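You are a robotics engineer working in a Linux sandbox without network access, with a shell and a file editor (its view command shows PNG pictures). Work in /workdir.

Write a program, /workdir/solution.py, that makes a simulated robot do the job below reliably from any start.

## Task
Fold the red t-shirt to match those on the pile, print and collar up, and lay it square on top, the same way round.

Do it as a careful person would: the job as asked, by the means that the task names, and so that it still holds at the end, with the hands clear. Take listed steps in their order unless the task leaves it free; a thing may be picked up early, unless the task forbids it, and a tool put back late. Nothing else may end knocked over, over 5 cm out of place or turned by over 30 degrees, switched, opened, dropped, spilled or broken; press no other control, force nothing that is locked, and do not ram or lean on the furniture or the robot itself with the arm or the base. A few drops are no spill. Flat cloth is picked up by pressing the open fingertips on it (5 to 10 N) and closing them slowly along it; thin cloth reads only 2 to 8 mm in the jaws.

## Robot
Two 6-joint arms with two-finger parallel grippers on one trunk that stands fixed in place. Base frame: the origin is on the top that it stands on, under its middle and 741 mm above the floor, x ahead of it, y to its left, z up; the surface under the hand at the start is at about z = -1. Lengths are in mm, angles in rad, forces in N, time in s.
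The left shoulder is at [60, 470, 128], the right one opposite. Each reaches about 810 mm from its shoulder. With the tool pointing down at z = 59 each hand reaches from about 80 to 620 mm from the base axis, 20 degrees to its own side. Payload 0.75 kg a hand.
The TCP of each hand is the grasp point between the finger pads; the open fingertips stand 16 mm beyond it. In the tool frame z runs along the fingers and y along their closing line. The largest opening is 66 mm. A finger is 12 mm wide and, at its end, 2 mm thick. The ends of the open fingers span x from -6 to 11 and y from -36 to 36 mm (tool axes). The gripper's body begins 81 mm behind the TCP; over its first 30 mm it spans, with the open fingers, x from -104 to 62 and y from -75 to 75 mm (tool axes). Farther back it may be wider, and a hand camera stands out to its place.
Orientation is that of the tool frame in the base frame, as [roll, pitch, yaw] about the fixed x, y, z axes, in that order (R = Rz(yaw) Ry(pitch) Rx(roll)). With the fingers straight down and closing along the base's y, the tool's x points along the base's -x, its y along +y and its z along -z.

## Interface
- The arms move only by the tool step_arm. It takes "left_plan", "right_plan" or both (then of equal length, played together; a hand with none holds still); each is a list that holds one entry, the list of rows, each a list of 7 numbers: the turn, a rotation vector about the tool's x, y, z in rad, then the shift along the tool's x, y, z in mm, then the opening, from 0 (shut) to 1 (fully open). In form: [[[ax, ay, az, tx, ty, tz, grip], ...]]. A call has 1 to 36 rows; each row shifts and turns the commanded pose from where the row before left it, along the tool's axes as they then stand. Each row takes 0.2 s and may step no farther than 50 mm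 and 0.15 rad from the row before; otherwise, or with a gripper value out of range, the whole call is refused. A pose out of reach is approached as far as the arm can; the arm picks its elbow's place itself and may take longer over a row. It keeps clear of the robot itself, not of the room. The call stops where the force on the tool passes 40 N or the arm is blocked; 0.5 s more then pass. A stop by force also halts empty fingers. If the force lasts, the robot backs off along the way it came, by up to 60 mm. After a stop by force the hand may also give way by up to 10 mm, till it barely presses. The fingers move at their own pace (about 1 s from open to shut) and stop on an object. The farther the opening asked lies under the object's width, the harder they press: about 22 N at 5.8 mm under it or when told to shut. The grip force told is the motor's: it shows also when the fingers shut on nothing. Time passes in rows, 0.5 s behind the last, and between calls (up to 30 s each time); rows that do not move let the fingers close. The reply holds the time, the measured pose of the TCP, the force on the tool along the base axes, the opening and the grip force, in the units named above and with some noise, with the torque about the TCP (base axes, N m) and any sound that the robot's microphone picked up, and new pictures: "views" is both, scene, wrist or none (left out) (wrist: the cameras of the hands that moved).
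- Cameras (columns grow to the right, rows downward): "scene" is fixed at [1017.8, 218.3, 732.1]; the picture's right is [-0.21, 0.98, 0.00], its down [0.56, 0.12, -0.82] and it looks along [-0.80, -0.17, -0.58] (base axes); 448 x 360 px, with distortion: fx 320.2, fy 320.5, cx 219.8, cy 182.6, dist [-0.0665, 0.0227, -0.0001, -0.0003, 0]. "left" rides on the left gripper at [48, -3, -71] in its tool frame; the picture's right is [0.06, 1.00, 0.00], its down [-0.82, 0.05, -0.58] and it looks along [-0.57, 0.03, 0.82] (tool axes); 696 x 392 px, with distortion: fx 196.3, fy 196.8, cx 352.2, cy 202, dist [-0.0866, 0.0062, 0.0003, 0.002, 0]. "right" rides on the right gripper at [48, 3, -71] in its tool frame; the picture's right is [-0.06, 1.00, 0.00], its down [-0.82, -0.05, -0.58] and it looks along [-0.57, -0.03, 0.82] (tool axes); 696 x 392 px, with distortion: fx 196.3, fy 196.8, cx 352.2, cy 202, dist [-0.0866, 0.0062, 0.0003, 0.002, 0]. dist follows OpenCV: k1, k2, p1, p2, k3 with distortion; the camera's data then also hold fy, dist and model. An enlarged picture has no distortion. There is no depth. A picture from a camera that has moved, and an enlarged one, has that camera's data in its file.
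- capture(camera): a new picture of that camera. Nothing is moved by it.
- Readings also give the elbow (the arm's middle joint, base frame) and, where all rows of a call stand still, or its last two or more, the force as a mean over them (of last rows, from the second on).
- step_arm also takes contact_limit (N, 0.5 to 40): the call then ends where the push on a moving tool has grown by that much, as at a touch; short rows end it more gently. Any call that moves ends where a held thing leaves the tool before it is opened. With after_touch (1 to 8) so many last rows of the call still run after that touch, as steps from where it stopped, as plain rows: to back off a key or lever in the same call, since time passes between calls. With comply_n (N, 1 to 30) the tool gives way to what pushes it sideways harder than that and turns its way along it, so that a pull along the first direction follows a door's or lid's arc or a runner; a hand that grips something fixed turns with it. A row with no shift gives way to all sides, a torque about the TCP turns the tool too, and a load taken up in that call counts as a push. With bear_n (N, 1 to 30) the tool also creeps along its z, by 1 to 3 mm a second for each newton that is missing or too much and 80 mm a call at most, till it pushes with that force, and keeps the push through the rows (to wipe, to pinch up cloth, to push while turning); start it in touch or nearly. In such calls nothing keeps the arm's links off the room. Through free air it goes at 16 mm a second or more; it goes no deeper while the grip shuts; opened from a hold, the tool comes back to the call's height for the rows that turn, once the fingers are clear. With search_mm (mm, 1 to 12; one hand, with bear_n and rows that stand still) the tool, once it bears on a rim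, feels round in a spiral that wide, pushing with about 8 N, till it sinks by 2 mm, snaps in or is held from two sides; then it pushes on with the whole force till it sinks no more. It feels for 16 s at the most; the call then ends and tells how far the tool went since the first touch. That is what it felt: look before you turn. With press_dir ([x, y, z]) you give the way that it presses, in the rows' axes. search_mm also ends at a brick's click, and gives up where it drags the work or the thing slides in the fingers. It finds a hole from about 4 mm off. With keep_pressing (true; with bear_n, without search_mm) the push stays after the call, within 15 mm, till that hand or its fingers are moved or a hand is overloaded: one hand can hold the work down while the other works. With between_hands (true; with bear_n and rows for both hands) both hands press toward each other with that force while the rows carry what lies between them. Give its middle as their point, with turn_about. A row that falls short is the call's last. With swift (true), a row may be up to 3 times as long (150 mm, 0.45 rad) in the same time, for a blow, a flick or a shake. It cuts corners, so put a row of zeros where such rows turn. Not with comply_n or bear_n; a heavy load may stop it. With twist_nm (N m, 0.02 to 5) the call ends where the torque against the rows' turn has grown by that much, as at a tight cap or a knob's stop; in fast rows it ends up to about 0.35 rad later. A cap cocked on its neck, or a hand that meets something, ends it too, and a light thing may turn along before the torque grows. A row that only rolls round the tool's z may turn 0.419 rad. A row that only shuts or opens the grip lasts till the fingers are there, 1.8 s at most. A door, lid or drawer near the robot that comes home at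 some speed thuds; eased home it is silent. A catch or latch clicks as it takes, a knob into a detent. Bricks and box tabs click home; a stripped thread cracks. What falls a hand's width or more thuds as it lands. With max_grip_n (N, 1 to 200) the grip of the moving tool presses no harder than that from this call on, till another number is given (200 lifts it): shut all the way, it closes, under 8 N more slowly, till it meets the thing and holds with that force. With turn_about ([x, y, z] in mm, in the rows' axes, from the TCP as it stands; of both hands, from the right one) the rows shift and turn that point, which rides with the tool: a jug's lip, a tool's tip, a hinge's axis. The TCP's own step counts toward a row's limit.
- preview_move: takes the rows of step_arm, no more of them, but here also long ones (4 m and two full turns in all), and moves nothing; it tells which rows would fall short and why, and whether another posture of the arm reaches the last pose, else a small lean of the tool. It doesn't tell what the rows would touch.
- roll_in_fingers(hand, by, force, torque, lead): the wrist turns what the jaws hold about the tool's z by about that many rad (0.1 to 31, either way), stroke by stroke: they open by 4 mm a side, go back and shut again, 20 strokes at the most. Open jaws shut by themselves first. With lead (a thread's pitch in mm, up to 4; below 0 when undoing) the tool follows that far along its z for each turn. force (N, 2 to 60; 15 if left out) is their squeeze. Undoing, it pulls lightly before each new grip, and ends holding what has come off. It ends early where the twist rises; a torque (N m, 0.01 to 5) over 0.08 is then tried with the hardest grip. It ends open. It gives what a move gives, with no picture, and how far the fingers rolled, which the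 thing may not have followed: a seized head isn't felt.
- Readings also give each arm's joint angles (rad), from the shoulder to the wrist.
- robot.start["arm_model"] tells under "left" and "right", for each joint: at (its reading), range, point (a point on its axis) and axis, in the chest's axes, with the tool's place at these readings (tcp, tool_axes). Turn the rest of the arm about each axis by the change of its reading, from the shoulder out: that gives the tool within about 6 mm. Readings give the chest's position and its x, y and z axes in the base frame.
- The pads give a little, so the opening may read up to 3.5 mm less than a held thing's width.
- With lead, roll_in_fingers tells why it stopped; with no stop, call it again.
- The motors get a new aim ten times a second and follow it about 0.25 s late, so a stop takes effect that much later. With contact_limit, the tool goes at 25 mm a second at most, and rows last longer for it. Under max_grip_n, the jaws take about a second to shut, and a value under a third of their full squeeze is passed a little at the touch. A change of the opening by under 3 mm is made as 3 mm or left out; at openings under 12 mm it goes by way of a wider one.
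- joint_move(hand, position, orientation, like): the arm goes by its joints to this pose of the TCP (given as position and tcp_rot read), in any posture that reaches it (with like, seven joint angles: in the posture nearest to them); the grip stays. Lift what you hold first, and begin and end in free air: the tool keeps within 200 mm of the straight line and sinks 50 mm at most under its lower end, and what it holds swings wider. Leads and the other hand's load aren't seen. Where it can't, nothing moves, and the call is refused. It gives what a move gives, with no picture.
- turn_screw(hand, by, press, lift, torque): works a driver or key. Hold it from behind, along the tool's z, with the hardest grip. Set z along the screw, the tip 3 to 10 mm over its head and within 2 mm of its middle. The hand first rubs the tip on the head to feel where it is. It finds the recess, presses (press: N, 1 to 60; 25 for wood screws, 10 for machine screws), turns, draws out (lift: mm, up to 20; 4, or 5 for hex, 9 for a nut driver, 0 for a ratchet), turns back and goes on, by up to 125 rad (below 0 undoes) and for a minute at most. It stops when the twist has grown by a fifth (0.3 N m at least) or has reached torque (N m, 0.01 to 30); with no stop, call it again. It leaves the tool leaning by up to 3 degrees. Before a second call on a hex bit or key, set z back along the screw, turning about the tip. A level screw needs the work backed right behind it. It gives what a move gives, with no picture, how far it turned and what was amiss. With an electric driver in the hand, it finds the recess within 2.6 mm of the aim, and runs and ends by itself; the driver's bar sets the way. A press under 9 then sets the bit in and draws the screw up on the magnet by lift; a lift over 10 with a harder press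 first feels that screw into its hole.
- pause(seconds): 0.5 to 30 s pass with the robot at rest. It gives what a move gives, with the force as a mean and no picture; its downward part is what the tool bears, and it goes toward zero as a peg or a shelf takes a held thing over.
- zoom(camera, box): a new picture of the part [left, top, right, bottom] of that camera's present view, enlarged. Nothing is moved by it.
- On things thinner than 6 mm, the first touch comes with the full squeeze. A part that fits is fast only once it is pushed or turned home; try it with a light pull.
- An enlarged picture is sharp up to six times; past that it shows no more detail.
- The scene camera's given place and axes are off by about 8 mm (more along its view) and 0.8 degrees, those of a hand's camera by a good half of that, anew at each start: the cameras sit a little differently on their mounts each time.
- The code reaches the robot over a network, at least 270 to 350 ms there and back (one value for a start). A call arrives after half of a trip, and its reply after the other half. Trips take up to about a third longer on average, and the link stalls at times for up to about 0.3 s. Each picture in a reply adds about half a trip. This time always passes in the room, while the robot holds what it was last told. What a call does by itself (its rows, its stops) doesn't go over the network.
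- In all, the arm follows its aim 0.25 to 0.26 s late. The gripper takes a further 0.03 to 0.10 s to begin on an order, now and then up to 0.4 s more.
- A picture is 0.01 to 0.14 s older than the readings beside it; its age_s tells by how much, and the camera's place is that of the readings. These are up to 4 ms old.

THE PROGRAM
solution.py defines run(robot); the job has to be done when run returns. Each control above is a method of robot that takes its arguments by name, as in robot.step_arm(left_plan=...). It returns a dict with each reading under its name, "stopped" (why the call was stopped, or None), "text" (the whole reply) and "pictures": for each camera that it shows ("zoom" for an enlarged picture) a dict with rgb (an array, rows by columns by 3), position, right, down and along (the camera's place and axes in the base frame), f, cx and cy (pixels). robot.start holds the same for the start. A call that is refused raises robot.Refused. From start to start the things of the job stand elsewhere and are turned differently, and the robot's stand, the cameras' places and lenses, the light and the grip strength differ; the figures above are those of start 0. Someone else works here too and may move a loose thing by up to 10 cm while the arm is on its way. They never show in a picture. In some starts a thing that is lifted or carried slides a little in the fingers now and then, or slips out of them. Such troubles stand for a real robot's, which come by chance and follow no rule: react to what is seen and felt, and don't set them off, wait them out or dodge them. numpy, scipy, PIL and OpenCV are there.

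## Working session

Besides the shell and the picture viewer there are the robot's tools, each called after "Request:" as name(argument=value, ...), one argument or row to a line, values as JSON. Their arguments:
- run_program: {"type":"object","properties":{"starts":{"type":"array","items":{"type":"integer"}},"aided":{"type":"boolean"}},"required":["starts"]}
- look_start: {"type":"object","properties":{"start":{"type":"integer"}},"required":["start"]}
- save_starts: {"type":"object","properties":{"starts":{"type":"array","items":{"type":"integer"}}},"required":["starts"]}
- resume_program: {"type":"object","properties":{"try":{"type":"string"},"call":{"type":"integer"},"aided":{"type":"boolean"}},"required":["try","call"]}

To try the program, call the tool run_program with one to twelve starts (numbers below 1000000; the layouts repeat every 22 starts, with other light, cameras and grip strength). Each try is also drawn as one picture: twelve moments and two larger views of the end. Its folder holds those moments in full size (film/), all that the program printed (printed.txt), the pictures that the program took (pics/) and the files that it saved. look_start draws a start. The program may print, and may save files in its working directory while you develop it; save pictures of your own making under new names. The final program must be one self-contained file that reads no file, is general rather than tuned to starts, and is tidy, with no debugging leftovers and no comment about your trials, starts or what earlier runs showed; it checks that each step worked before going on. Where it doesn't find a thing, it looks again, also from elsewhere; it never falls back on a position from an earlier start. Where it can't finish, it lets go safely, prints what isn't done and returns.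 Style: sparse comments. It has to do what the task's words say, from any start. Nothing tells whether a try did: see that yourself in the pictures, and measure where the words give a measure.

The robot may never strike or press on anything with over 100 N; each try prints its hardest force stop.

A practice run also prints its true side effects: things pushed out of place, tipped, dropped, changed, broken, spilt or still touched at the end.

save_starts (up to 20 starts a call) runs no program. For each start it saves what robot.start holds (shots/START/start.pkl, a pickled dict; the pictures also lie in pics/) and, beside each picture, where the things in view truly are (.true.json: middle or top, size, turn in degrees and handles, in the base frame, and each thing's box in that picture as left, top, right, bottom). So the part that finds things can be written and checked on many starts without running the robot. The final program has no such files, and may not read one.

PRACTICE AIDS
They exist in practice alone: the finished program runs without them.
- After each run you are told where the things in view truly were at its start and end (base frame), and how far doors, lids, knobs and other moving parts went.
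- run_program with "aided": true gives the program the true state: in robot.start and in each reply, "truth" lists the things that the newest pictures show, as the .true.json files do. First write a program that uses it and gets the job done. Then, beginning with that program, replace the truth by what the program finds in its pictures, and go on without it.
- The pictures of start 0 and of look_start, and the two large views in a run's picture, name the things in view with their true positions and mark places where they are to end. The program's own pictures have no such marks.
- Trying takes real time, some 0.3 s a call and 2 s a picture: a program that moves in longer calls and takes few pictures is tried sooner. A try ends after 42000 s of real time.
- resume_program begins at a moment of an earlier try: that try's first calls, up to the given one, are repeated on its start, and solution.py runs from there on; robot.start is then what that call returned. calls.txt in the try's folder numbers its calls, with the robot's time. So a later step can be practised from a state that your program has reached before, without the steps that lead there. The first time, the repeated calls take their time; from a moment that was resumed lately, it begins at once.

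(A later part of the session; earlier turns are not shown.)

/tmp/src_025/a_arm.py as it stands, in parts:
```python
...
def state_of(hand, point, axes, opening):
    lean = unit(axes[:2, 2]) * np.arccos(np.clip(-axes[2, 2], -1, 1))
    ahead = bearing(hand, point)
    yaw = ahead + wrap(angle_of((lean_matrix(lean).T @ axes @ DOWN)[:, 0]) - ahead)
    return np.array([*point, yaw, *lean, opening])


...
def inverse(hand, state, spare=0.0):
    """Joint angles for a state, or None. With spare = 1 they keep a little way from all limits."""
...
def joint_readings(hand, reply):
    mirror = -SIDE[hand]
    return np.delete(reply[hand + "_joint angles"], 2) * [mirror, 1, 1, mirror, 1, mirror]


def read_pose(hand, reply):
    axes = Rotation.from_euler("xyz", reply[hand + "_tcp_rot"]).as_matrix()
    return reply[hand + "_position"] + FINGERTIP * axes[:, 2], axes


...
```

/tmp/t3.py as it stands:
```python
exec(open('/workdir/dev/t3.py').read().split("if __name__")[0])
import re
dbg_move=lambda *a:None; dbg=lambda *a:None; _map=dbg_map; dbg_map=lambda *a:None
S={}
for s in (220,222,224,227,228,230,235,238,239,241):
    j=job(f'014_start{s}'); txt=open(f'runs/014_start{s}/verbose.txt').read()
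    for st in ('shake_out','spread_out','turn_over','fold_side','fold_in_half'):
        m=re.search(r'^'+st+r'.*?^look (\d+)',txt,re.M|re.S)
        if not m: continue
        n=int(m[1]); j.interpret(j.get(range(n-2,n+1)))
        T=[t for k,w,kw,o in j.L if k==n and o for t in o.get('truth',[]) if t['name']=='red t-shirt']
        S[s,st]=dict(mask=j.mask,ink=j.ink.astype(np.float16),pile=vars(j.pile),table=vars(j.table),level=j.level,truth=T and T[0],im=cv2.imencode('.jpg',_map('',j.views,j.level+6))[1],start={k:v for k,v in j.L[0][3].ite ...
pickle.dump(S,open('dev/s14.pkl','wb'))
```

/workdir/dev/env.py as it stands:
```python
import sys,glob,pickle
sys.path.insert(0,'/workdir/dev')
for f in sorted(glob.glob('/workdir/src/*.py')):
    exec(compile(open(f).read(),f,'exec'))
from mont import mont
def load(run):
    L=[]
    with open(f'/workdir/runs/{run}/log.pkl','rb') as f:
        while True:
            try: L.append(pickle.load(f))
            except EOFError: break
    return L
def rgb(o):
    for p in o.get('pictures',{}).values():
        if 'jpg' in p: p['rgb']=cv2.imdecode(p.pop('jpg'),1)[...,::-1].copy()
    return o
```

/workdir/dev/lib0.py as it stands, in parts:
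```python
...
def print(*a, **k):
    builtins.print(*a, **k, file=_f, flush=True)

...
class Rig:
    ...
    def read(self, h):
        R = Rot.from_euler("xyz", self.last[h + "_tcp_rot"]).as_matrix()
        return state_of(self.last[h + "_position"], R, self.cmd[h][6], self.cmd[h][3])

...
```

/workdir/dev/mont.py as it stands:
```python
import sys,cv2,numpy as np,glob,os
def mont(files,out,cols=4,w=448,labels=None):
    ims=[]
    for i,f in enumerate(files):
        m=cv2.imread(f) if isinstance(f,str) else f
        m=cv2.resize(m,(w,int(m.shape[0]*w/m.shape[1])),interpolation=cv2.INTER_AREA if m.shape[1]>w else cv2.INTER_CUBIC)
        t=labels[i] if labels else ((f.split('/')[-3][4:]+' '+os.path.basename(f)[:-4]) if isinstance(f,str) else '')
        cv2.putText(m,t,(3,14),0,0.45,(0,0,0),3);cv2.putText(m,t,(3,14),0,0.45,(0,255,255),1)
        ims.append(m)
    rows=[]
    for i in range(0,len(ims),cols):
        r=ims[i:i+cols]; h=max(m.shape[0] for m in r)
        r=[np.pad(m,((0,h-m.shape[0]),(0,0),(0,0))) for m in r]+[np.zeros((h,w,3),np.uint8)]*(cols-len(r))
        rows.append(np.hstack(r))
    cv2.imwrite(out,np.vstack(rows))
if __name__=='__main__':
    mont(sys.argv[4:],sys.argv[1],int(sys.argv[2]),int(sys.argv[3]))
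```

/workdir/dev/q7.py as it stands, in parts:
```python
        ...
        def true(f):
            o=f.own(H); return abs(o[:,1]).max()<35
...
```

```bash
cd /workdir && cat dev/stands.py; cat src/a_arm.py
```

```text
import json,glob,collections,pickle,numpy as np
T=collections.defaultdict(lambda:collections.defaultdict(list))
def add(s,things):
    P=[t for t in things if 'fold' in t['name']]; S=[t for t in things if t['name']=='red t-shirt']
    if not P or not S: return
    p=max(P,key=lambda t:t['centre'][2]); v=np.array(p['centre'][:2]+S[0]['centre'][:2])
    for k in T[s%22]:
        if abs(np.array(k)-v).max()<22: break
    else: k=tuple(map(int,v))
    if s not in T[s%22][k]: T[s%22][k].append(s)
for f in glob.glob('shots/*/pics/000_scene.true.json'): add(int(f.split('/')[1]),json.load(open(f))['things'])
for d in glob.glob('runs/*/log.pkl'):
    try: add(int(d.split('start')[1].split('/')[0]),pickle.load(open(d,'rb'))[3]['truth'])
    except Exception as e: pass
for k in sorted(T): print(k,*[f'{p}x{len(v)}:{max(v)}'.replace(' ','') for p,v in T[k].items()])
"""Spread a crumpled t-shirt, fold it like those on the pile and lay it on top of them.

Lengths are in mm and angles in rad, in the base frame. A hand's state is the array
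[x, y, z, yaw, lean x, lean y, opening] of its fingertips: they point down, turned by yaw, then tipped toward lean.
"""
import contextlib
import itertools

import cv2
import numpy as np
from scipy import ndimage
from scipy.optimize import minimize
from scipy.spatial.transform import Rotation
from scipy.stats import theilslopes

HANDS = ("left", "right")
SIDE = {"left": 1, "right": -1}
SHOULDER = {h: np.array([60.0, 470.0 * SIDE[h], 128.0]) for h in HANDS}
UPPER_ARM, FOREARM, HAND, CRANK = 305.9, 300.0, 216.0, 0.196
STRETCHED = 598.0
JOINT_MIN = np.array([-3.0, -1.75, 0.08, -2.9, 0.2, -2.98])
JOINT_MAX = np.array([3.0, 1.2, 3.05, 2.9, 2.14, 2.98])
FINGERTIP, JAWS = 16.0, 66.0
DOWN = np.diag([-1.0, 1.0, -1.0])
HAND_BALLS = np.array([[0, 25, -26, 16], [0, -25, -26, 16], [0, 35, -71, 28], [0, -35, -71, 28],
                       [0, 50, -116, 32], [0, -50, -116, 32], [36, 0, -116, 30], [-72, 0, -121, 38],
                       [0, 0, -166, 45], [0, 0, -216, 42]], float)
STAND_BALLS = np.array([[0, 0, 20, 58]] + [[0, 0, z, 40 if z < 130 else 25] for z in range(70, 900, 30)]
                       + [[x, y * side, 15, 35] for side in (1, -1) for along in range(0, 170, 24)
                          for x, y in ((140 - along, 387), (140, 387 + along))], float)


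class Setback(Exception):
    """A step did not work, and the shirt has to be looked at again."""


def wrap(angle):
    return (angle + np.pi) % (2 * np.pi) - np.pi


def heading(angle):
    return np.array([np.cos(angle), np.sin(angle)])


def angle_of(v):
    return np.arctan2(v[1], v[0])


def unit(v):
    return v / max(np.linalg.norm(v), 1e-9)


def rot_y(a):
    return np.array([[np.cos(a), 0, np.sin(a)], [0, 1, 0], [-np.sin(a), 0, np.cos(a)]])


def rot_z(a):
    return np.array([[np.cos(a), -np.sin(a), 0], [np.sin(a), np.cos(a), 0], [0, 0, 1]])


# ---------------------------------------------------------------- arm geometry

def lean_matrix(lean):
    turn = rot_z(angle_of(lean))
    return turn @ rot_y(-np.hypot(*lean)) @ turn.T


def tool_axes(state):
    return lean_matrix(state[4:6]) @ rot_z(state[3]) @ DOWN


def bearing(hand, point):
    return angle_of(np.asarray(point[:2]) - SHOULDER[hand][:2])


def reach(hand, points):
    return np.linalg.norm(np.asarray(points)[..., :2] - SHOULDER[hand][:2], axis=-1)


def state_of(hand, point, axes, opening):
    lean = unit(axes[:2, 2]) * np.arccos(np.clip(-axes[2, 2], -1, 1))
    ahead = bearing(hand, point)
    yaw = ahead + wrap(angle_of((lean_matrix(lean).T @ axes @ DOWN)[:, 0]) - ahead)
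    return np.array([*point, yaw, *lean, opening])


def forward(hand, q):
    """A point on each joint's axis, those axes, the fingertips and the tool's axes."""
    waist = rot_z(q[0])
    fore = waist @ rot_y(q[1] + q[2])
    tool = fore @ rot_z(q[3]) @ rot_y(q[4])
    elbow = SHOULDER[hand] + UPPER_ARM * (waist @ rot_y(q[1] + CRANK))[:, 2]
    wrist = elbow + FOREARM * fore[:, 2]
    points = np.array([SHOULDER[hand], SHOULDER[hand], elbow, wrist, wrist, wrist])
    axes = np.array([waist[:, 2], waist[:, 1], waist[:, 1], fore[:, 2], tool[:, 1], tool[:, 2]])
    return points, axes, wrist + HAND * tool[:, 2], tool @ rot_z(q[5])


def inverse(hand, state, spare=0.0):
    """Joint angles for a state, or None. With spare = 1 they keep a little way from all limits."""
    tool = tool_axes(state)
    wrist = state[:3] - HAND * tool[:, 2] - SHOULDER[hand]
    span = np.linalg.norm(wrist)
    if not 90 < span < STRETCHED - 8 * spare or np.hypot(*wrist[:2]) < 50:
        return None
    line = np.arccos(wrist[2] / span)
    upper = line - np.arccos((UPPER_ARM ** 2 + span ** 2 - FOREARM ** 2) / (2 * UPPER_ARM * span))
    fore = line + np.arccos((FOREARM ** 2 + span ** 2 - UPPER_ARM ** 2) / (2 * FOREARM * span))
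    m = (rot_z(angle_of(wrist)) @ rot_y(fore)).T @ tool
    q = np.array([angle_of(wrist), upper - CRANK, fore - upper + CRANK, angle_of(m[:, 2]),
                  np.arccos(np.clip(m[2, 2], -1, 1)), np.arctan2(m[2, 1], -m[2, 0])])
    return q if np.all((q > JOINT_MIN + 0.04 * spare) & (q < JOINT_MAX - 0.04 * spare)) else None


def reaching(hand, point, yaw, opening, lean=(0, 0)):
    """The state at a point that leans as wished, and to or from the shoulder only as far as the arm needs."""
    ahead = bearing(hand, point)
    for away, roll in itertools.product(sorted(np.arange(-15, 45) * 0.04, key=abs), (2.8, 2.6, 2.4)):
        state = np.array([*point, ahead + np.clip(yaw - ahead, -roll, roll), *(lean + away * heading(ahead)), opening])
        if inverse(hand, state, 1) is not None:
            return state
    raise Setback(f"the {hand} hand cannot reach {np.round(point)}")


def shifted(state, by=(0, 0, 0), opening=None):
    return np.array([*(state[:3] + by), *state[3:6], state[6] if opening is None else opening])


def drawn_in(hand, state, farthest=775.0):
    away = state[:3] - SHOULDER[hand]
    return shifted(state, -unit(away) * max(np.linalg.norm(away) - farthest, 0))


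def gap(a, b):
    return (np.linalg.norm(a[:, None, :3] - b[:, :3], axis=2) - a[:, None, 3] - b[:, 3]).min()


def arm_balls(hand, state, obstacles):
    """Balls that cover the hand and forearm, or None if they are out of reach or touch something."""
    q = inverse(hand, state)
    if q is None:
        return None
    joints = forward(hand, q)[0]
    tool = HAND_BALLS.copy()
    tool[:4, 1] += np.sign(tool[:4, 1]) * JAWS / 2 * max(state[6] - 0.62, 0)
    tool[:, :3] = state[:3] + tool[:, :3] @ tool_axes(state).T
    balls = np.r_[tool, np.c_[np.linspace(joints[2], joints[3], 8)[:-1], np.full(7, 38)]]
    own = np.r_[np.c_[np.linspace(joints[1], joints[2], 6), [55, 35, 30, 30, 30, 35]],
                [[*SHOULDER[hand][:2] - [10, 0], 25, 125]]]
    clear = min(gap(balls, obstacles), gap(tool, own), (tool[4:, 2] - tool[4:, 3]).min())
    return balls if clear > 5 else None


def joint_readings(hand, reply):
    mirror = -SIDE[hand]
    return np.delete(reply[hand + "_joint angles"], 2) * [mirror, 1, 1, mirror, 1, mirror]


def read_pose(hand, reply):
    axes = Rotation.from_euler("xyz", reply[hand + "_tcp_rot"]).as_matrix()
    return reply[hand + "_position"] + FINGERTIP * axes[:, 2], axes


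def joint_effect(hand, q, point):
    """Shift of a point on the tool, and turn of the tool, for a small turn of each joint (6 x 6)."""
    points, axes = forward(hand, q)[:2]
    return np.c_[np.cross(axes, point - points), axes].T


class Arms:
    """Moves the hands through true states, allowing for the joints' zero offsets."""

    def __init__(self, robot):
        self.robot = robot
        self.reply = robot.start
        self.offsets = {h: np.zeros(6) for h in HANDS}
        self.obstacles = STAND_BALLS
        self.aim, self.state = {}, {}
        for h in HANDS:
            self.restart(h, min(self.width(h) / JAWS, 1.0))

    def width(self, hand):
        return self.reply[hand + "_gripper_width"]

    def true_state(self, hand, pose, opening):
        error = joint_effect(hand, joint_readings(hand, self.reply), pose[0]) @ self.offsets[hand]
        return state_of(hand, pose[0] + error[:3], Rotation.from_rotvec(error[3:]).as_matrix() @ pose[1], opening)

    def measured(self, hand):
        return self.true_state(hand, read_pose(hand, self.reply), self.state[hand][6])

    def lag(self, hand):
        return (self.state[hand] - self.measured(hand))[:3]

    def restart(self, hand, opening):
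        self.aim[hand] = read_pose(hand, self.reply)
        self.state[hand] = self.true_state(hand, self.aim[hand], opening)

    def resync(self):
        """Where a free, lightly loaded hand rests far from its aim, a stop has left the robot with another aim."""
        for h in HANDS:
            (point, axes), (aim_point, aim_axes) = read_pose(h, self.reply), self.aim[h]
            if np.linalg.norm(point - aim_point) > 8 or Rotation.from_matrix(axes.T @ aim_axes).magnitude() > 0.04:
                dbg("RESYNC", h, point - aim_point)  #D
                self.restart(h, self.state[h][6])

    def set_offsets(self, offsets):
        self.offsets = offsets
        self.state = {h: self.true_state(h, self.aim[h], self.state[h][6]) for h in HANDS}

    def divide(self, stops, start, step, turn):
        rows = [dict(start or self.state)]
        for stop in stops:
            first = rows[-1]
            change = {h: stop.get(h, first[h]) - first[h] for h in HANDS}
            need = [max(np.linalg.norm(d[:3]) / stop.get("step", step), self.swing(first[h], d) / turn)
                    for h, d in change.items()]
            count = max(int(np.ceil(max(need))), stop.get("rows", 1))
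            rows += [{h: first[h] + change[h] * (i + 1) / count for h in HANDS} for i in range(count)]
        return rows[1:]

    def path(self, stops, start=None):
        """States of both hands, row by row. A stop may give its own "step" or its least number of "rows"."""
        rows = [{h: s if inverse(h, s) is not None else reaching(h, s[:3], s[3], s[6], s[4:6]) for h, s in row.items()}
                for row in self.divide(stops, start, 46.0, 0.135)]
        return self.divide(rows, start, 46.5, 0.14)

    @staticmethod
    def swing(state, change):
        axes = np.array([tool_axes(state + change * k) for k in np.linspace(0, 1, 7)])
        return 6 * Rotation.from_matrix(axes[:-1].transpose(0, 2, 1) @ axes[1:]).magnitude().max()

    def fits(self, states, apart=12):
        balls = [arm_balls(h, states[h], self.obstacles) for h in HANDS if h in states]
        return all(b is not None for b in balls) and (len(balls) < 2 or gap(*balls) > apart)

    def is_free(self, stops, start=None):
        try:
            return all(self.fits(stop) for stop in stops) and all(self.fits(row) for row in self.path(stops, start))
        except Setback:
            return False

    def command(self, hand, state):
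        q = inverse(hand, state)
        error = joint_effect(hand, joint_readings(hand, self.reply) if q is None else q, state[:3]) @ self.offsets[hand]
        return state[:3] - error[:3], Rotation.from_rotvec(-error[3:]).as_matrix() @ tool_axes(state)

    def encode(self, rows, hands):
        """The robot's plans for states that follow one another, and the poses in which they end."""
        plans, aim = {h + "_plan": [[]] for h in hands}, dict(self.aim)
        for row, h in itertools.product(rows, hands):
            (p0, r0), (p1, r1) = aim[h], self.command(h, row[h])
            shift = r0.T @ (p1 - p0 - FINGERTIP * (r1 - r0)[:, 2])
            numbers = [*Rotation.from_matrix(r0.T @ r1).as_rotvec(), *shift, np.clip(row[h][6], 0, 1)]
            plans[h + "_plan"][0].append([float(n) for n in numbers])
            aim[h] = p1, r1
        return plans, aim

    def would_fall_short(self, stops):
        plans = self.encode(self.path(stops)[:36], [h for h in HANDS if h in stops[0]])[0]
        return "fall short" in self.robot.preview_move(**plans)["text"]

    def run(self, stops, **options):
        """Plays the stops, and returns why the robot ended them early, or None."""
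        hands = [h for h in HANDS if any(h in stop for stop in stops)]
        rows = self.path(stops)
        while rows:
            now, rows = rows[:36], rows[36:]
            plans, aim = self.encode(now, hands)
            try:
                self.reply = self.robot.step_arm(**plans, **options | ({"views": "none"} if rows else {}))
            except self.robot.Refused as refusal:
                return f"refused: {refusal}"
            self.aim, self.state = aim, dict(now[-1])
            dbg_move(self, hands, len(now))  #D
            why = self.reply["stopped"] or ("out of reach" if "out of reach" in self.reply["text"] else None)
            if why:
                for h in hands:
                    self.restart(h, min(self.width(h) / JAWS, 1.0) if self.width(h) > 18 else 0.0)
                return why
        return None

    def move(self, *stops, **options):
        why = self.run(stops, **options)
        if why:
            raise Setback(f"a move ended early: {why}")

    def travel(self, goal, **options):
        """Takes empty hands to their goals by the first of a few simple routes that is free."""
        single = [{h: s} for h, s in goal.items()]
        back = {h: reaching(h, [300, 330 * SIDE[h], 260], s[3], s[6]) for h, s in goal.items()}
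        routes = [[goal], single, single[::-1]] + [[{**goal, h: s}, goal] for h, s in back.items()] + [[back, goal]]
        self.move(*next((r for r in routes if self.is_free(r)), routes[-1]), **options)
```

```bash
cd /workdir && python3 dev/stands.py
```

```text
0 (290,248,428,-251)x10:1100
1 (181,214,323,-238)x9:1145 (271,-225,130,227)x3:1101
2 (367,448,293,-13)x7:1146
3 (402,345,319,-258)x10:1147 (420,201,217,-52)x1:663
4 (347,366,389,-29)x2:1126 (322,112,364,-283)x6:664
5 (262,222,278,-218)x5:1149
6 (192,259,302,-158)x7:1150 (243,210,352,-207)x2:336
7 (306,176,287,-250)x8:1151 (357,224,339,-201)x2:887
8 (367,366,250,-8)x7:1152
9 (219,-259,117,153)x23:1725
10 (311,380,341,15)x9:1264 (163,228,193,-137)x3:1176
11 (288,246,294,-264)x5:1155 (325,448,331,-61)x4:891
12 (352,441,349,-24)x6:1156 (349,141,345,-324)x3:672
13 (155,-247,127,137)x7:1157 (209,-202,181,182)x2:1113
14 (230,196,228,-171)x6:1158
15 (395,464,323,-111)x6:1159
16 (349,290,402,-169)x5:1116
17 (337,330,269,-83)x7:1139
18 (294,278,410,-240)x7:1118
19 (285,202,260,-254)x7:1163
20 (272,302,294,-167)x8:1164
21 (314,346,387,-104)x7:1165
```

```bash
cd /workdir && cat > dev/q20.py <<'E'
import json,glob,os,numpy as np,collections,pickle
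n=0
for f in sorted(glob.glob('shots/*/pics/000_scene.true.json'),key=lambda p:int(p.split('/')[1])):
    s=int(f.split('/')[1]); t=json.load(open(f))['things']; n+=1
    if s%22==9 or len(t)<3: print(s,s%22,[(x['name'][:3],x['centre'][:2],x.get('yaw')) for x in t])
print(n)
E
python3 dev/q20.py; ls -d runs/*start* | sed 's/.*start//' | sort -n -u | awk '$1%22==9' | tr '\n' ' '
```

```text
9 9 [('red', [117.0, 153.0], None), ('fol', [219.0, -259.0], -104.0), ('fol', [229.0, -260.0], -106.0)]
1109 9 [('red', [117.0, 153.0], None), ('fol', [219.0, -259.0], -104.0), ('fol', [229.0, -260.0], -106.0)]
1131 9 [('red', [117.0, 153.0], None), ('fol', [219.0, -259.0], -104.0), ('fol', [229.0, -260.0], -106.0)]
1153 9 [('red', [117.0, 153.0], None), ('fol', [219.0, -259.0], -104.0), ('fol', [229.0, -260.0], -106.0)]
1307 9 [('red', [117.0, 153.0], None), ('fol', [219.0, -259.0], -104.0), ('fol', [229.0, -260.0], -106.0)]
1329 9 [('red', [117.0, 153.0], None), ('fol', [219.0, -259.0], -104.0), ('fol', [229.0, -260.0], -106.0)]
1351 9 [('red', [117.0, 153.0], None), ('fol', [219.0, -259.0], -104.0), ('fol', [229.0, -260.0], -106.0)]
1373 9 [('red', [117.0, 153.0], None), ('fol', [219.0, -259.0], -104.0), ('fol', [229.0, -260.0], -106.0)]
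1395 9 [('red', [117.0, 153.0], None), ('fol', [219.0, -259.0], -104.0), ('fol', [229.0, -260.0], -106.0)]
1417 9 [('red', [34.0, -200.0], None)]
1439 9 [('red', [117.0, 153.0], None), ('fol', [219.0, -259.0], -104.0), ('fol', [229.0, -260.0], -106.0)]
1461 9 [('red', [117.0, 153.0], None), ('fol', [219.0, -259.0], -104.0), ('fol', [229.0, -260.0], -106.0)]
1483 9 [('red', [34.0, -200.0], None)]
1505 9 [('red', [117.0, 153.0], None), ('fol', [219.0, -259.0], -104.0), ('fol', [229.0, -260.0], -106.0)]
1527 9 [('red', [34.0, -200.0], None)]
1549 9 [('red', [117.0, 153.0], None), ('fol', [219.0, -259.0], -104.0), ('fol', [229.0, -260.0], -106.0)]
1571 9 [('red', [34.0, -200.0], None)]
1593 9 [('red', [117.0, 153.0], None), ('fol', [219.0, -259.0], -104.0), ('fol', [229.0, -260.0], -106.0)]
1615 9 [('red', [117.0, 153.0], None), ('fol', [219.0, -259.0], -104.0), ('fol', [229.0, -260.0], -106.0)]
1637 9 [('red', [117.0, 153.0], None), ('fol', [219.0, -259.0], -104.0), ('fol', [229.0, -260.0], -106.0)]
1659 9 [('red', [117.0, 153.0], None), ('fol', [219.0, -259.0], -104.0), ('fol', [229.0, -260.0], -106.0)]
1681 9 [('red', [34.0, -200.0], None)]
1703 9 [('red', [34.0, -200.0], None)]
1725 9 [('red', [117.0, 153.0], None), ('fol', [219.0, -259.0], -104.0), ('fol', [229.0, -260.0], -106.0)]
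108
119 339 449 559 779 889 
```

```bash
cd /workdir && python3 -c "
L=[0,2,5,8,14,15,16,17,18,19,20,21]
a=[1760+22*k+l for k in range(10) for l in L]
for i in range(0,120,20): print(a[i:i+20])"; grep -n -A22 "^stack" runs/025_start900/verbose.txt | tail -5 | cut -c1-220; tail -32 runs/025_start900/verbose.txt | cut -c1-200
```

```text
[1760, 1762, 1765, 1768, 1774, 1775, 1776, 1777, 1778, 1779, 1780, 1781, 1782, 1784, 1787, 1790, 1796, 1797, 1798, 1799]
[1800, 1801, 1802, 1803, 1804, 1806, 1809, 1812, 1818, 1819, 1820, 1821, 1822, 1823, 1824, 1825, 1826, 1828, 1831, 1834]
[1840, 1841, 1842, 1843, 1844, 1845, 1846, 1847, 1848, 1850, 1853, 1856, 1862, 1863, 1864, 1865, 1866, 1867, 1868, 1869]
[1870, 1872, 1875, 1878, 1884, 1885, 1886, 1887, 1888, 1889, 1890, 1891, 1892, 1894, 1897, 1900, 1906, 1907, 1908, 1909]
[1910, 1911, 1912, 1913, 1914, 1916, 1919, 1922, 1928, 1929, 1930, 1931, 1932, 1933, 1934, 1935, 1936, 1938, 1941, 1944]
[1950, 1951, 1952, 1953, 1954, 1955, 1956, 1957, 1958, 1960, 1963, 1966, 1972, 1973, 1974, 1975, 1976, 1977, 1978, 1979]
124-look 89 area 0.0 pile [275. 230.] 164.0 205 221 38 [ -2. -58.]
125-TOP [-11.   1.] 233 227 -1.0 60.0 [-11.  33.] [27.  3.  2.  9.]
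126-shove {'left': array([260.35202066, 121.94986467,   6.90260379,  -1.8518226 ,   0.13867091,   0.48038566,   1.        ])} 73 17 [284. 304.] 164.0
127-[90] shove<wrapped t=371.7 real=3566 rows=16 | l [245  69  85] e[-7  4 -3] F[-3  9 -1] w64.6 | r [ 260 -480  290] e[-1  1  2] F[3 0 3] w64.3
128-[92] shove<wrapped t=377.6 real=3602 rows=19 | l [262 167  85] e[ -5   6 -10] F[ 1 -1 -5] w64.6
[82] carry<stack t=340.9 real=3488 rows=1 | l [346 305  55] e[-11  -3   0] F[-7 -1 -1] w4.8 | r [298 150  56] e[-10   0  -2] F[ -4 -10   0] w9.3
[83] let_go<stack t=344.4 real=3536 rows=10 | l [352 341 194] e[-5  1 -8] F[ 0  0 -3] w29.8 | r [281 109 195] e[ -4  -1 -10] F[-3 -8 -3] w29.4
[84] tour<look t=349.9 real=3544 rows=23 | l [420 280 280] e[-3  0 -2] F[-7  4 -6] w64.6 | r [ 420 -280  280] e[-3  2 -5] F[-5 -2 -4] w64.3
[85] tour<look t=352.4 real=3547 rows=5 | l [210 280 290] e[1 0 1] F[ 3 -3  3] w64.6 | r [ 210 -280  290] e[0 2 1] F[2 3 3] w64.3
[86] tour<look t=356.9 real=3551 rows=16 | l [300 200 410] e[-6  2 -4] F[-3  4 -5] w64.6 | r [ 300 -200  410] e[-5  0 -3] F[-3 -3 -5] w64.3
[87] tour<look t=361.7 real=3555 rows=16 | l [260 140 200] e[-3  2  2] F[ 0 -1  3] w64.6
[88] tour<look t=363.5 real=3556 rows=3 | l [365 230 200] e[-6  3 -3] F[-4  4 -3] w64.6
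[89] tour<look t=365.2 real=3558 rows=3 | l [260 320 200] e[ 0 -1  1] F[ 3 -2  2] w64.6
look 89 area 0.0 pile [275. 230.] 164.0 205 221 38 [ -2. -58.]
TOP [-11.   1.] 233 227 -1.0 60.0 [-11.  33.] [27.  3.  2.  9.]
shove {'left': array([260.35202066, 121.94986467,   6.90260379,  -1.8518226 ,   0.13867091,   0.48038566,   1.        ])} 73 17 [284. 304.] 164.0
[90] shove<wrapped t=371.7 real=3566 rows=16 | l [245  69  85] e[-7  4 -3] F[-3  9 -1] w64.6 | r [ 260 -480  290] e[-1  1  2] F[3 0 3] w64.3
[92] shove<wrapped t=377.6 real=3602 rows=19 | l [262 167  85] e[ -5   6 -10] F[ 1 -1 -5] w64.6
[93] tour<look t=381.6 real=3615 rows=15 | l [420 280 280] e[-3  1 -3] F[-7  3 -5] w64.6 | r [ 420 -280  280] e[-4  0 -2] F[-6 -4 -5] w64.3
[94] tour<look t=383.9 real=3617 rows=5 | l [210 280 290] e[1 0 1] F[ 3 -4  1] w64.6 | r [ 210 -280  290] e[0 2 0] F[3 4 3] w64.3
[95] tour<look t=388.6 real=3621 rows=16 | l [300 200 410] e[-6  2 -4] F[-3  2 -4] w64.6 | r [ 300 -200  410] e[-5  1 -3] F[-2 -3 -5] w64.3
[96] tour<look t=393.4 real=3625 rows=16 | l [260 214 200] e[-3  3  3] F[ 0 -1  3] w64.6
[97] tour<look t=395.4 real=3627 rows=4 | l [374 304 200] e[-7  2 -2] F[-4  3 -3] w64.6
[98] tour<look t=397.4 real=3628 rows=4 | l [260 394 200] e[ 0 -1  1] F[ 4 -1  2] w64.6
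look 98 area 0.0 pile [291. 296.] 159.0 226 228 60 [ -4. -28.]
shove {'left': array([421.85657875, 303.76706563,   6.90260379,  -0.36829274,  -0.46647168,   0.18001159,   1.        ])} 29 10 [262. 304.] 170.0
[99] shove<wrapped t=403.5 real=3635 rows=16 | l [473 284  85] e[-6  2 -3] F[-9  4 -1] w64.6 | r [ 260 -480  290] e[-1  1  2] F[3 0 2] w64.3
[101] shove<wrapped t=409.3 real=3664 rows=18 | l [418 332  85] e[ -8   0 -13] F[ 1  1 -4] w64.6
[102] tour<look t=411.5 real=3687 rows=6 | l [420 280 280] e[ -1  -1 -13] F[ 1  0 -3] w64.6 | r [ 420 -280  280] e[-6  1 -2] F[-5 -4 -4] w64.3
[103] tour<look t=413.8 real=3713 rows=5 | l [210 280 290] e[ 0 -1  1] F[ 2 -3  2] w64.6 | r [ 210 -280  290] e[-1  3  0] F[2 4 3] w64.3
[104] tour<look t=418.4 real=3762 rows=16 | l [300 200 410] e[-6  2 -4] F[-3  3 -5] w64.6 | r [ 300 -200  410] e[-5  1 -3] F[-3 -4 -4] w64.3
[105] tour<look t=423.2 real=3816 rows=16 | l [260 214 200] e[-4  3  3] F[0 0 3] w64.6
[106] tour<look t=425.0 real=3839 rows=3 | l [352 304 200] e[-6  2 -2] F[-5  3 -3] w64.6
[107] tour<look t=426.8 real=3862 rows=3 | l [260 394 200] e[-1 -1  0] F[ 4 -1  1] w64.6
look 107 area 0.0 pile [252. 309.] 165.0 226 229 60 [ -3. -28.]
[108] attempt t=432.4 real=3941 rows=16 | l [260 480 290] e[-3  2 -1] F[-4  0 -4] w64.6 | r [ 260 -480  290] e[-1  2  3] F[3 1 3] w64.3
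[109] dbg_end<<module> t=433.5 real=3955 rows=1 | l [260 480 290] e[-3  2 -1] F[-3 -1 -4] w64.6 | r [ 260 -480  290] e[-1  1  2] F[3 0 2] w64.3
```

View /workdir/runs/025_start900/film.png

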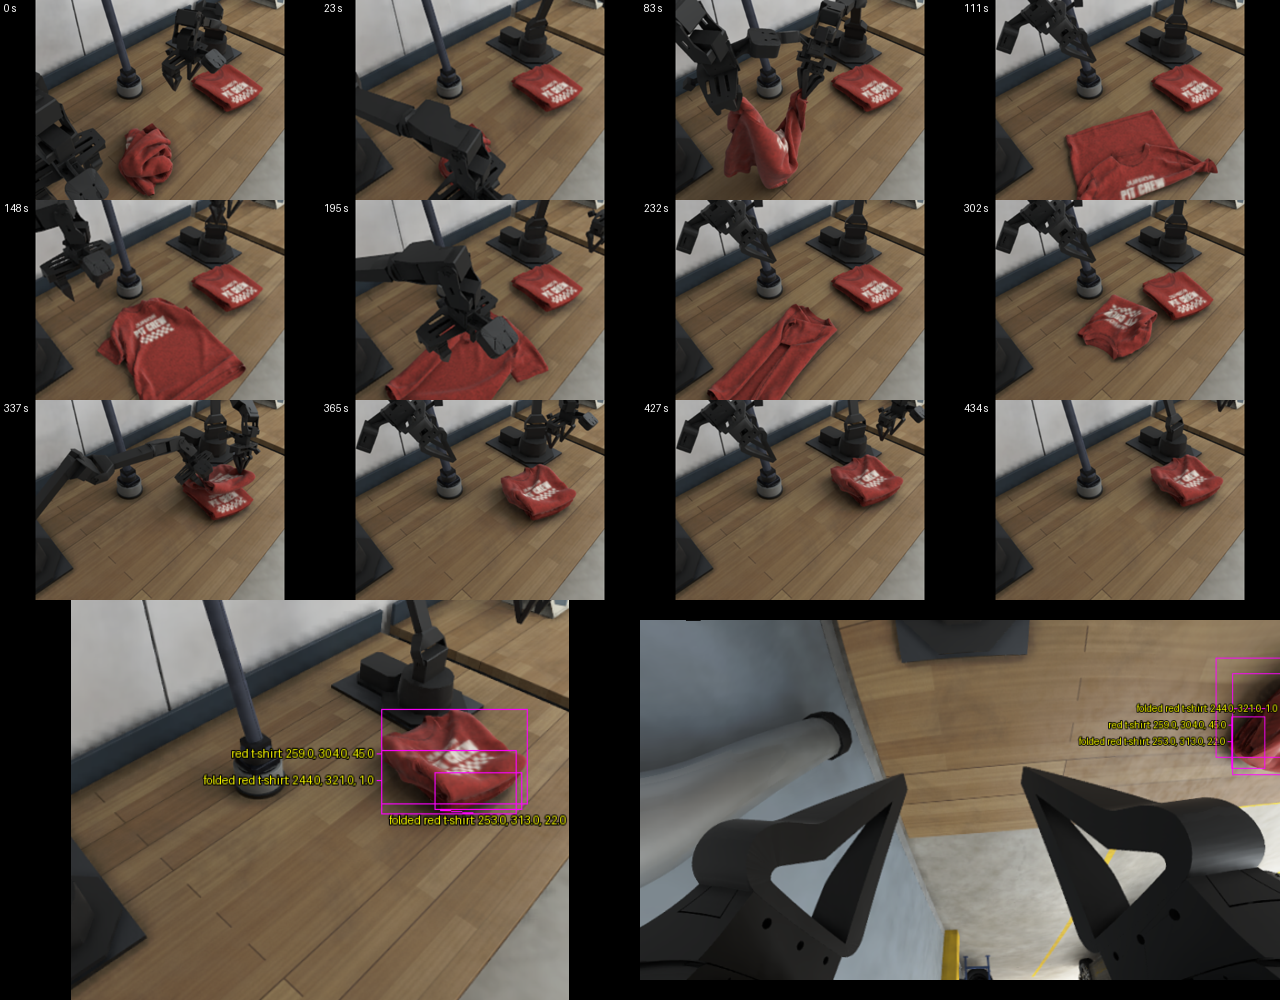

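Request:
save_starts(
  starts=[1760,1762,1765,1768,1774,1775,1776,1777,1778,1779,1780,1781,1782,1784,1787,1790,1796,1797,1798,1799],
)

```text
shots/1760: start.pkl, pics/000_scene.true.json, pics/000_right.true.json, pics/000_left.true.json
shots/1762: start.pkl, pics/000_scene.true.json, pics/000_right.true.json, pics/000_left.true.json
shots/1765: start.pkl, pics/000_scene.true.json, pics/000_right.true.json, pics/000_left.true.json
shots/1768: start.pkl, pics/000_scene.true.json, pics/000_right.true.json, pics/000_left.true.json
shots/1774: start.pkl, pics/000_scene.true.json, pics/000_right.true.json, pics/000_left.true.json
shots/1775: start.pkl, pics/000_scene.true.json, pics/000_right.true.json, pics/000_left.true.json
shots/1776: start.pkl, pics/000_scene.true.json, pics/000_right.true.json, pics/000_left.true.json
shots/1777: start.pkl, pics/000_scene.true.json, pics/000_right.true.json, pics/000_left.true.json
shots/1778: start.pkl, pics/000_scene.true.json, pics/000_right.true.json, pics/000_left.true.json
shots/1779: start.pkl, pics/000_scene.true.json, pics/000_right.true.json, pics/000_left.true.json
shots/1780: start.pkl, pics/000_scene.true.json, pics/000_right.true.json, pics/000_left.true.json
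shots/1781: start.pkl, pics/000_scene.true.json, pics/000_right.true.json, pics/000_left.true.json
shots/1782: start.pkl, pics/000_scene.true.json, pics/000_right.true.json, pics/000_left.true.json
shots/1784: start.pkl, pics/000_scene.true.json, pics/000_right.true.json, pics/000_left.true.json
shots/1787: start.pkl, pics/000_scene.true.json, pics/000_right.true.json, pics/000_left.true.json
shots/1790: start.pkl, pics/000_scene.true.json, pics/000_right.true.json, pics/000_left.true.json
shots/1796: start.pkl, pics/000_scene.true.json, pics/000_right.true.json, pics/000_left.true.json
shots/1797: start.pkl, pics/000_scene.true.json, pics/000_right.true.json, pics/000_left.true.json
shots/1798: start.pkl, pics/000_scene.true.json, pics/000_right.true.json, pics/000_left.true.json
shots/1799: start.pkl, pics/000_scene.true.json, pics/000_right.true.json, pics/000_left.true.json
```

Request:
save_starts(
  starts=[1800,1801,1802,1803,1804,1806,1809,1812,1818,1819,1820,1821,1822,1823,1824,1825,1826,1828,1831,1834],
)

```text
shots/1800: start.pkl, pics/000_scene.true.json, pics/000_right.true.json, pics/000_left.true.json
shots/1801: start.pkl, pics/000_scene.true.json, pics/000_right.true.json, pics/000_left.true.json
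shots/1802: start.pkl, pics/000_scene.true.json, pics/000_right.true.json, pics/000_left.true.json
shots/1803: start.pkl, pics/000_scene.true.json, pics/000_right.true.json, pics/000_left.true.json
shots/1804: start.pkl, pics/000_scene.true.json, pics/000_right.true.json, pics/000_left.true.json
shots/1806: start.pkl, pics/000_scene.true.json, pics/000_right.true.json, pics/000_left.true.json
shots/1809: start.pkl, pics/000_scene.true.json, pics/000_right.true.json, pics/000_left.true.json
shots/1812: start.pkl, pics/000_scene.true.json, pics/000_right.true.json, pics/000_left.true.json
shots/1818: start.pkl, pics/000_scene.true.json, pics/000_right.true.json, pics/000_left.true.json
shots/1819: start.pkl, pics/000_scene.true.json, pics/000_right.true.json, pics/000_left.true.json
shots/1820: start.pkl, pics/000_scene.true.json, pics/000_right.true.json, pics/000_left.true.json
shots/1821: start.pkl, pics/000_scene.true.json, pics/000_right.true.json, pics/000_left.true.json
shots/1822: start.pkl, pics/000_scene.true.json, pics/000_right.true.json, pics/000_left.true.json
shots/1823: start.pkl, pics/000_scene.true.json, pics/000_right.true.json, pics/000_left.true.json
shots/1824: start.pkl, pics/000_scene.true.json, pics/000_right.true.json, pics/000_left.true.json
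shots/1825: start.pkl, pics/000_scene.true.json, pics/000_right.true.json, pics/000_left.true.json
shots/1826: start.pkl, pics/000_scene.true.json, pics/000_right.true.json, pics/000_left.true.json
shots/1828: start.pkl, pics/000_scene.true.json, pics/000_right.true.json, pics/000_left.true.json
shots/1831: start.pkl, pics/000_scene.true.json, pics/000_right.true.json, pics/000_left.true.json
shots/1834: start.pkl, pics/000_scene.true.json, pics/000_right.true.json, pics/000_left.true.json
```

Request:
save_starts(
  starts=[1840,1841,1842,1843,1844,1845,1846,1847,1875,1850,1853,1856,1862,1863,1864,1865,1866,1867,1886,1869],
)

```text
shots/1840: start.pkl, pics/000_scene.true.json, pics/000_right.true.json, pics/000_left.true.json
shots/1841: start.pkl, pics/000_scene.true.json, pics/000_right.true.json, pics/000_left.true.json
shots/1842: start.pkl, pics/000_scene.true.json, pics/000_right.true.json, pics/000_left.true.json
shots/1843: start.pkl, pics/000_scene.true.json, pics/000_right.true.json, pics/000_left.true.json
shots/1844: start.pkl, pics/000_scene.true.json, pics/000_right.true.json, pics/000_left.true.json
shots/1845: start.pkl, pics/000_scene.true.json, pics/000_right.true.json, pics/000_left.true.json
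shots/1846: start.pkl, pics/000_scene.true.json, pics/000_right.true.json, pics/000_left.true.json
shots/1847: start.pkl, pics/000_scene.true.json, pics/000_right.true.json, pics/000_left.true.json
shots/1875: start.pkl, pics/000_scene.true.json, pics/000_right.true.json, pics/000_left.true.json
shots/1850: start.pkl, pics/000_scene.true.json, pics/000_right.true.json, pics/000_left.true.json
shots/1853: start.pkl, pics/000_scene.true.json, pics/000_right.true.json, pics/000_left.true.json
shots/1856: start.pkl, pics/000_scene.true.json, pics/000_right.true.json, pics/000_left.true.json
shots/1862: start.pkl, pics/000_scene.true.json, pics/000_right.true.json, pics/000_left.true.json
shots/1863: start.pkl, pics/000_scene.true.json, pics/000_right.true.json, pics/000_left.true.json
shots/1864: start.pkl, pics/000_scene.true.json, pics/000_right.true.json, pics/000_left.true.json
shots/1865: start.pkl, pics/000_scene.true.json, pics/000_right.true.json, pics/000_left.true.json
shots/1866: start.pkl, pics/000_scene.true.json, pics/000_right.true.json, pics/000_left.true.json
shots/1867: start.pkl, pics/000_scene.true.json, pics/000_right.true.json, pics/000_left.true.json
shots/1886: start.pkl, pics/000_scene.true.json, pics/000_right.true.json, pics/000_left.true.json
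shots/1869: start.pkl, pics/000_scene.true.json, pics/000_right.true.json, pics/000_left.true.json
```

```bash
cd /workdir && for r in 025_start901 024_start780 021_start678; do grep -B3 -m1 "stopped in row" runs/$r/verbose.txt | cut -c1-330; done; cat dev/t3.py; grep -l "stopped in row" runs/0{15,16,17,21,24,25}_*/verbose.txt | while read f; do grep -H "passed its limit" $f | grep -v SETBACK | sed 's/runs.//; s/.verbose.txt//; s/t=.*hardest//; s/: the force.*|/|/' | cut -c1-150; done
```

```text
stale views []
look 22 area 27631.25 pile [309. 349.] -154.0 206 218 36 [  1. -62.]
[23] feel_table<survey t=90.2 real=164 rows=16 | l [124 187 120] e[ 3  2 -2] F[ 0 -1  2] w38.6 | r [ 337 -384  120] e[1 1 3] F[0 0 3] w40.8
[24] feel_table<survey t=98.5 real=171 rows=23 stopped in row 20 (left hand): the force on the tool changed by as much as was asked; the commanded pose now l | l [124 187 -17] e[ 3  1 13] F[1 1 5] w39.7 | r [ 337 -384  -17] e[ 2  1 12] F[1 2 3] w40.8
stale views []
look 11 area 28068.75 pile [310. 380.] -168.0 205 226 36 [ -3. -59.]
[12] feel_table<survey t=47.6 real=112 rows=16 | l [124 187 122] e[3 0 4] F[0 0 3] w39.9 | r [ 386 -342  122] e[-1  3  4] F[-2  0  2] w39.9
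[13] feel_table<survey t=56.7 real=119 rows=23 stopped in row 23 (left hand): the force on the tool changed by as much as was asked; the commanded pose now l | l [124 187 -15] e[ 2 -3 11] F[1 0 1] w40.1 | r [ 386 -342  -15] e[ 2  3 12] F[ 1 -1  4] w40.1
stale views []
look 11 area 28043.75 pile [291. 278.] -166.0 205 226 36 [  1. -59.]
[12] feel_table<survey t=46.0 real=109 rows=15 | l [ 81 181 124] e[ 4  1 -1] F[1 0 3] w39.7 | r [ 349 -448  124] e[1 0 4] F[0 0 2] w39.4
[13] feel_table<survey t=54.5 real=116 rows=23 stopped in row 21 (left hand): the force on the tool changed by as much as was asked; the commanded pose now l | l [ 81 181 -13] e[ 5  1 11] F[0 0 3] w39.7 | r [ 349 -448  -13] e[ 2  0 11] F[ 1 -1  1] w39.0
exec(open('/workdir/dev/env.py').read()); exec(open('/workdir/dev/fake.py').read())
def job(run_,ns=range(1,12)):
    L=load(run_); j=Job(Fake(L[0][3])); j.errors,j.level=[l[2] for l in L if l[1]=='calibration'][0][:2]; j.floor=j.level
    get=lambda ns:[View(c,o).correct(j.errors) for n,what,kw,o in L if n in ns and o for c in rgb(o)['pictures']]
    V=get(range(1,12)); j.table=find_table(V,j.level); j.interpret(V); j.get=get; j.L=L
    return j
if __name__=='__main__':
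  dbg_move=lambda *a:None
  ims=[]
  for d in sorted(glob.glob('runs/008_*'))+sorted(glob.glob('runs/007_*')):
    j=job(d[5:]); print('==',d,[(t['centre'],t['yaw']+90) for t in j.L[11][3]['truth'] if 'fold' in t['name'] and t['centre'][2]>15]); t=time.time()
    j.feel_table(); p=j.tip_pairs()[0]
    print(j.shake_out(p) or ('draw',j.draw_in(p)), round(time.time()-t,1))
    if d[-2:] in('16','61') and '007' in d:
        j.interpret(j.get((23,24,25)))
        for f in flanks(j.mask): print(f.corner,f.angle,f.handed,f.misfit,f.width,f.length,j.turn_over(f))
    g=j.folding_place()
    ims.append(dbg_map('',j.views,j.level+6,[j.mask],[j.pile,j.table,g.place([[-70,0],[-70,465],[-345,430],[-435,330],[-345,290],[-345,0],[0,0]])],[t[0] for t in p.values()]))
  mont(ims,'pics/a.png',4,500)
015_start337:[53] pinch<take  at 50 N stopped in row 7 (right hand)| r [ 256 -370   22] e[  3   1 -23] F[1 0 5] w2.9
015_start337:[84] shove<shove_until  at 50 N stopped in row 6 (left hand)| l [216 246  86] e[ 22 122 -73] F[-1  2  6] w66.1
015_start339:[17] pinch<take  at 40 N stopped in row 7 (left hand)| r [109  67  20] e[ -5   8 -19] F[-1  0  3] w7.3
015_start339:[39] carry<handle  at 96 N stopped in row 28 (left hand)| r [541  42  11] e[-24   4  11] F[ 3  4 -4] w3.6
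015_start339:[41] tour<look  at 96 N stopped in row 3 (left hand)| r [ 420 -280  280] e[  74  292 -117] F[-8 -6 -4] w42.8
015_start339:<run_path>.Setback: a move ended early: stopped in row 3 (left hand): the force on the tool passed its limit at 40 N (the readings are fr
016_start447:[25] pinch<take  at 40 N stopped in row 7 (right hand)| r [ 313 -367   21] e[ -2  -1 -22] F[-1 -1  6] w3.6
017_start569:[37] close_on<pinch  at 46 N stopped in row 1 (left hand)| r [ 158 -254   24] e[  0  -1 -26] F[-1 -3  0] w2.1
021_start666:[29] close_on<pinch  at 50 N stopped in row 1 (right hand)| r [ 220 -248   22] e[ -3   3 -22] F[0 0 1] w28.4
021_start678:[67] shove<wrapped  at 40 N stopped in row 12 (left hand)| l [319 361  88] e[-16   1 -80] F[ 4 -2 -2] w65.6
024_start780:[67] shove<wrapped  at 40 N stopped in row 17 (left hand)| l [335 370  86] e[  0  -4 -78] F[3 0 0] w65.9
025_start889:[17] shove<wrapped  at 42 N stopped in row 9 (left hand)| l [141 205  76] e[-334    8  -66] F[4 3 0] w65.8
025_start901:[79] shove<wrapped  at 40 N stopped in row 11 (left hand)| l [388 366  86] e[-80  81 -79] F[ 4  1 -2] w65.9
```

```bash
cd /workdir && python3 dev/stands.py | grep -c . ; python3 dev/stands.py | awk 'NF>2'; python3 dev/q20.py | grep -v " 9 \[" ; cat dev/env.py | head -20; cat > dev/q21.py <<'E'
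exec(open('/workdir/dev/env.py').read())
np.set_printoptions(suppress=True,linewidth=200,precision=2)
for r,n in (('021_start678',67),('024_start780',67),('025_start901',79),('025_start889',17)):
    L=load(r); 
    prev=[l for l in L if l[0]<n and l[3] and 'left_position' in l[3]][-1][3]
    cur=[l for l in L if l[0]==n and l[3]][0]
    print(r,cur[3]['stopped'][:30], 'end',np.round(read_pose('left',cur[3])[0]), joint_readings('left',cur[3]))
    p=np.array(prev['left_position'],float); R=Rotation.from_euler('xyz',prev['left_tcp_rot']).as_matrix()
    for i,row in enumerate(cur[2]['left_plan'][0]):
        p=p+R@row[3:6]; R=R@Rotation.from_rotvec(row[:3]).as_matrix()
        s=state_of('left',p+16*R[:,2],R,1); q=inverse('left',s)
        k=int(cur[3]['stopped'].split('row ')[1].split()[0])
        if k-5<=i+1<=k+1: print('  ',i+1,s[:3].round(),s[3:6],q)
    print('  ',[(t['centre'],t.get('yaw')) for t in prev['truth'] if 'fold' in t['name']])
E
python3 dev/q21.py
```

```text
22
1 (181,214,323,-238)x9:1145 (271,-225,130,227)x3:1101
3 (402,345,319,-258)x10:1147 (420,201,217,-52)x1:663
4 (347,366,389,-29)x2:1126 (322,112,364,-283)x6:664
6 (192,259,302,-158)x7:1150 (243,210,352,-207)x2:336
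7 (306,176,287,-250)x8:1151 (357,224,339,-201)x2:887
10 (311,380,341,15)x9:1264 (163,228,193,-137)x3:1176
11 (288,246,294,-264)x5:1155 (325,448,331,-61)x4:891
12 (352,441,349,-24)x6:1156 (349,141,345,-324)x3:672
13 (155,-247,127,137)x7:1157 (209,-202,181,182)x2:1113
1775 15 [('red', [323.0, -111.0], None), ('fol', [395.0, 464.0], 88.0)]
1841 15 [('red', [323.0, -111.0], None)]
1850 2 [('red', [293.0, -13.0], None)]
168
import sys,glob,pickle
sys.path.insert(0,'/workdir/dev')
for f in sorted(glob.glob('/workdir/src/*.py')):
    exec(compile(open(f).read(),f,'exec'))
from mont import mont
def load(run):
    L=[]
    with open(f'/workdir/runs/{run}/log.pkl','rb') as f:
        while True:
            try: L.append(pickle.load(f))
            except EOFError: break
    return L
def rgb(o):
    for p in o.get('pictures',{}).values():
        if 'jpg' in p: p['rgb']=cv2.imdecode(p.pop('jpg'),1)[...,::-1].copy()
    return o
021_start678 stopped in row 12 (left hand): end [308. 362.  12.] [-0.13 -0.09  2.48 -0.56  0.71 -1.53]
   7 [289. 394.  13.] [ 1.95  0.12 -0.36] [ 0.   -0.2   2.59 -0.58  0.7  -1.51]
   8 [299. 379.  13.] [ 1.9   0.1  -0.37] [-0.06 -0.15  2.55 -0.58  0.7  -1.52]
   9 [307. 364.  13.] [ 1.85  0.09 -0.37] [-0.12 -0.11  2.5  -0.58  0.7  -1.53]
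   10 [315. 349.  14.] [ 1.8   0.07 -0.38] [-0.17 -0.07  2.45 -0.57  0.71 -1.54]
   11 [322. 333.  14.] [ 1.75  0.05 -0.38] [-0.22 -0.03  2.41 -0.57  0.72 -1.55]
   12 [320. 353.  18.] [ 1.75  0.05 -0.38] [-0.15 -0.06  2.42 -0.56  0.75 -1.49]
   13 [320. 355.  37.] [ 1.74  0.05 -0.38] [-0.14 -0.12  2.4  -0.52  0.82 -1.53]
   [([294.0, 278.0, 30.0], 107.0), ([284.0, 264.0, 9.0], 105.0)]
024_start780 stopped in row 17 (left hand): end [336. 368.   7.] [-0.12  0.02  2.36 -0.48  0.77 -1.28]
   12 [322. 397.   7.] [ 1.56  0.03 -0.34] [-0.01 -0.03  2.42 -0.49  0.78 -1.21]
   13 [326. 378.   7.] [ 1.54  0.02 -0.34] [-0.08 -0.01  2.39 -0.49  0.77 -1.26]
   14 [330. 359.   7.] [ 1.51  0.01 -0.34] [-0.15  0.01  2.37 -0.49  0.76 -1.3 ]
   15 [333. 340.   7.] [ 1.49  0.01 -0.34] [-0.21  0.03  2.34 -0.49  0.76 -1.34]
   16 [333. 360.  11.] [ 1.49  0.   -0.34] [-0.14  0.01  2.35 -0.48  0.79 -1.28]
   17 [333. 363.  30.] [ 1.49  0.   -0.34] [-0.13 -0.04  2.32 -0.45  0.86 -1.32]
   18 [333. 366.  49.] [ 1.49  0.01 -0.34] [-0.12 -0.09  2.3  -0.42  0.93 -1.35]
   [([311.0, 380.0, 27.0], 103.0), ([301.0, 367.0, 6.0], 100.0)]
025_start901 stopped in row 11 (left hand): end [316. 447.  10.] [ 0.23 -0.11  2.52 -0.6   0.74 -1.36]
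   6 [293. 478.  13.] [ 2.16  0.22 -0.34] [ 0.4  -0.19  2.6  -0.6   0.76 -1.31]
   7 [300. 465.  13.] [ 2.16  0.22 -0.34] [ 0.33 -0.18  2.59 -0.61  0.73 -1.37]
   8 [315. 451.  14.] [ 2.09  0.19 -0.36] [ 0.26 -0.13  2.53 -0.61  0.74 -1.38]
   9 [329. 437.  14.] [ 2.01  0.17 -0.37] [ 0.19 -0.08  2.48 -0.6   0.75 -1.37]
   10 [341. 422.  14.] [ 1.93  0.14 -0.38] [ 0.13 -0.04  2.42 -0.6   0.76 -1.37]
   11 [354. 406.  14.] [ 1.86  0.11 -0.39] [ 0.07  0.01  2.36 -0.59  0.77 -1.36]
   12 [364. 389.  15.] [ 1.78  0.08 -0.4 ] [ 0.01  0.05  2.31 -0.58  0.79 -1.36]
   [([314.0, 346.0, 27.0], 118.0), ([308.0, 338.0, 6.0], 116.0)]
025_start889 stopped in row 9 (left hand):  end [-196.  206.    8.] [-2.52  0.32  1.9   0.35  1.08  0.71]
   4 [-199.  207.  -15.] [-3.39  0.37 -0.12] [-2.53  0.44  1.82  0.34  1.15  0.68]
   5 [-184.  204.  -14.] [-3.39  0.37 -0.12] [-2.5   0.41  1.86  0.35  1.13  0.7 ]
   6 [-169.  201.  -14.] [-3.39  0.37 -0.12] [-2.47  0.38  1.91  0.36  1.11  0.71]
   7 [-155.  199.  -13.] [-3.39  0.37 -0.12] [-2.44  0.36  1.95  0.37  1.08  0.73]
   8 [-134.  197.  -12.] [-3.38  0.38 -0.11] [-2.4   0.33  2.    0.38  1.06  0.74]
   9 [-113.  195.  -12.] [-3.36  0.38 -0.1 ] [-2.35  0.29  2.05  0.4   1.03  0.76]
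   10 [-92. 193. -11.] [-3.34  0.38 -0.09] [-2.3   0.26  2.1   0.41  1.01  0.77]
   [([-68.0, 212.0, 22.0], 76.0), ([-78.0, 213.0, 1.0], 74.0)]
```

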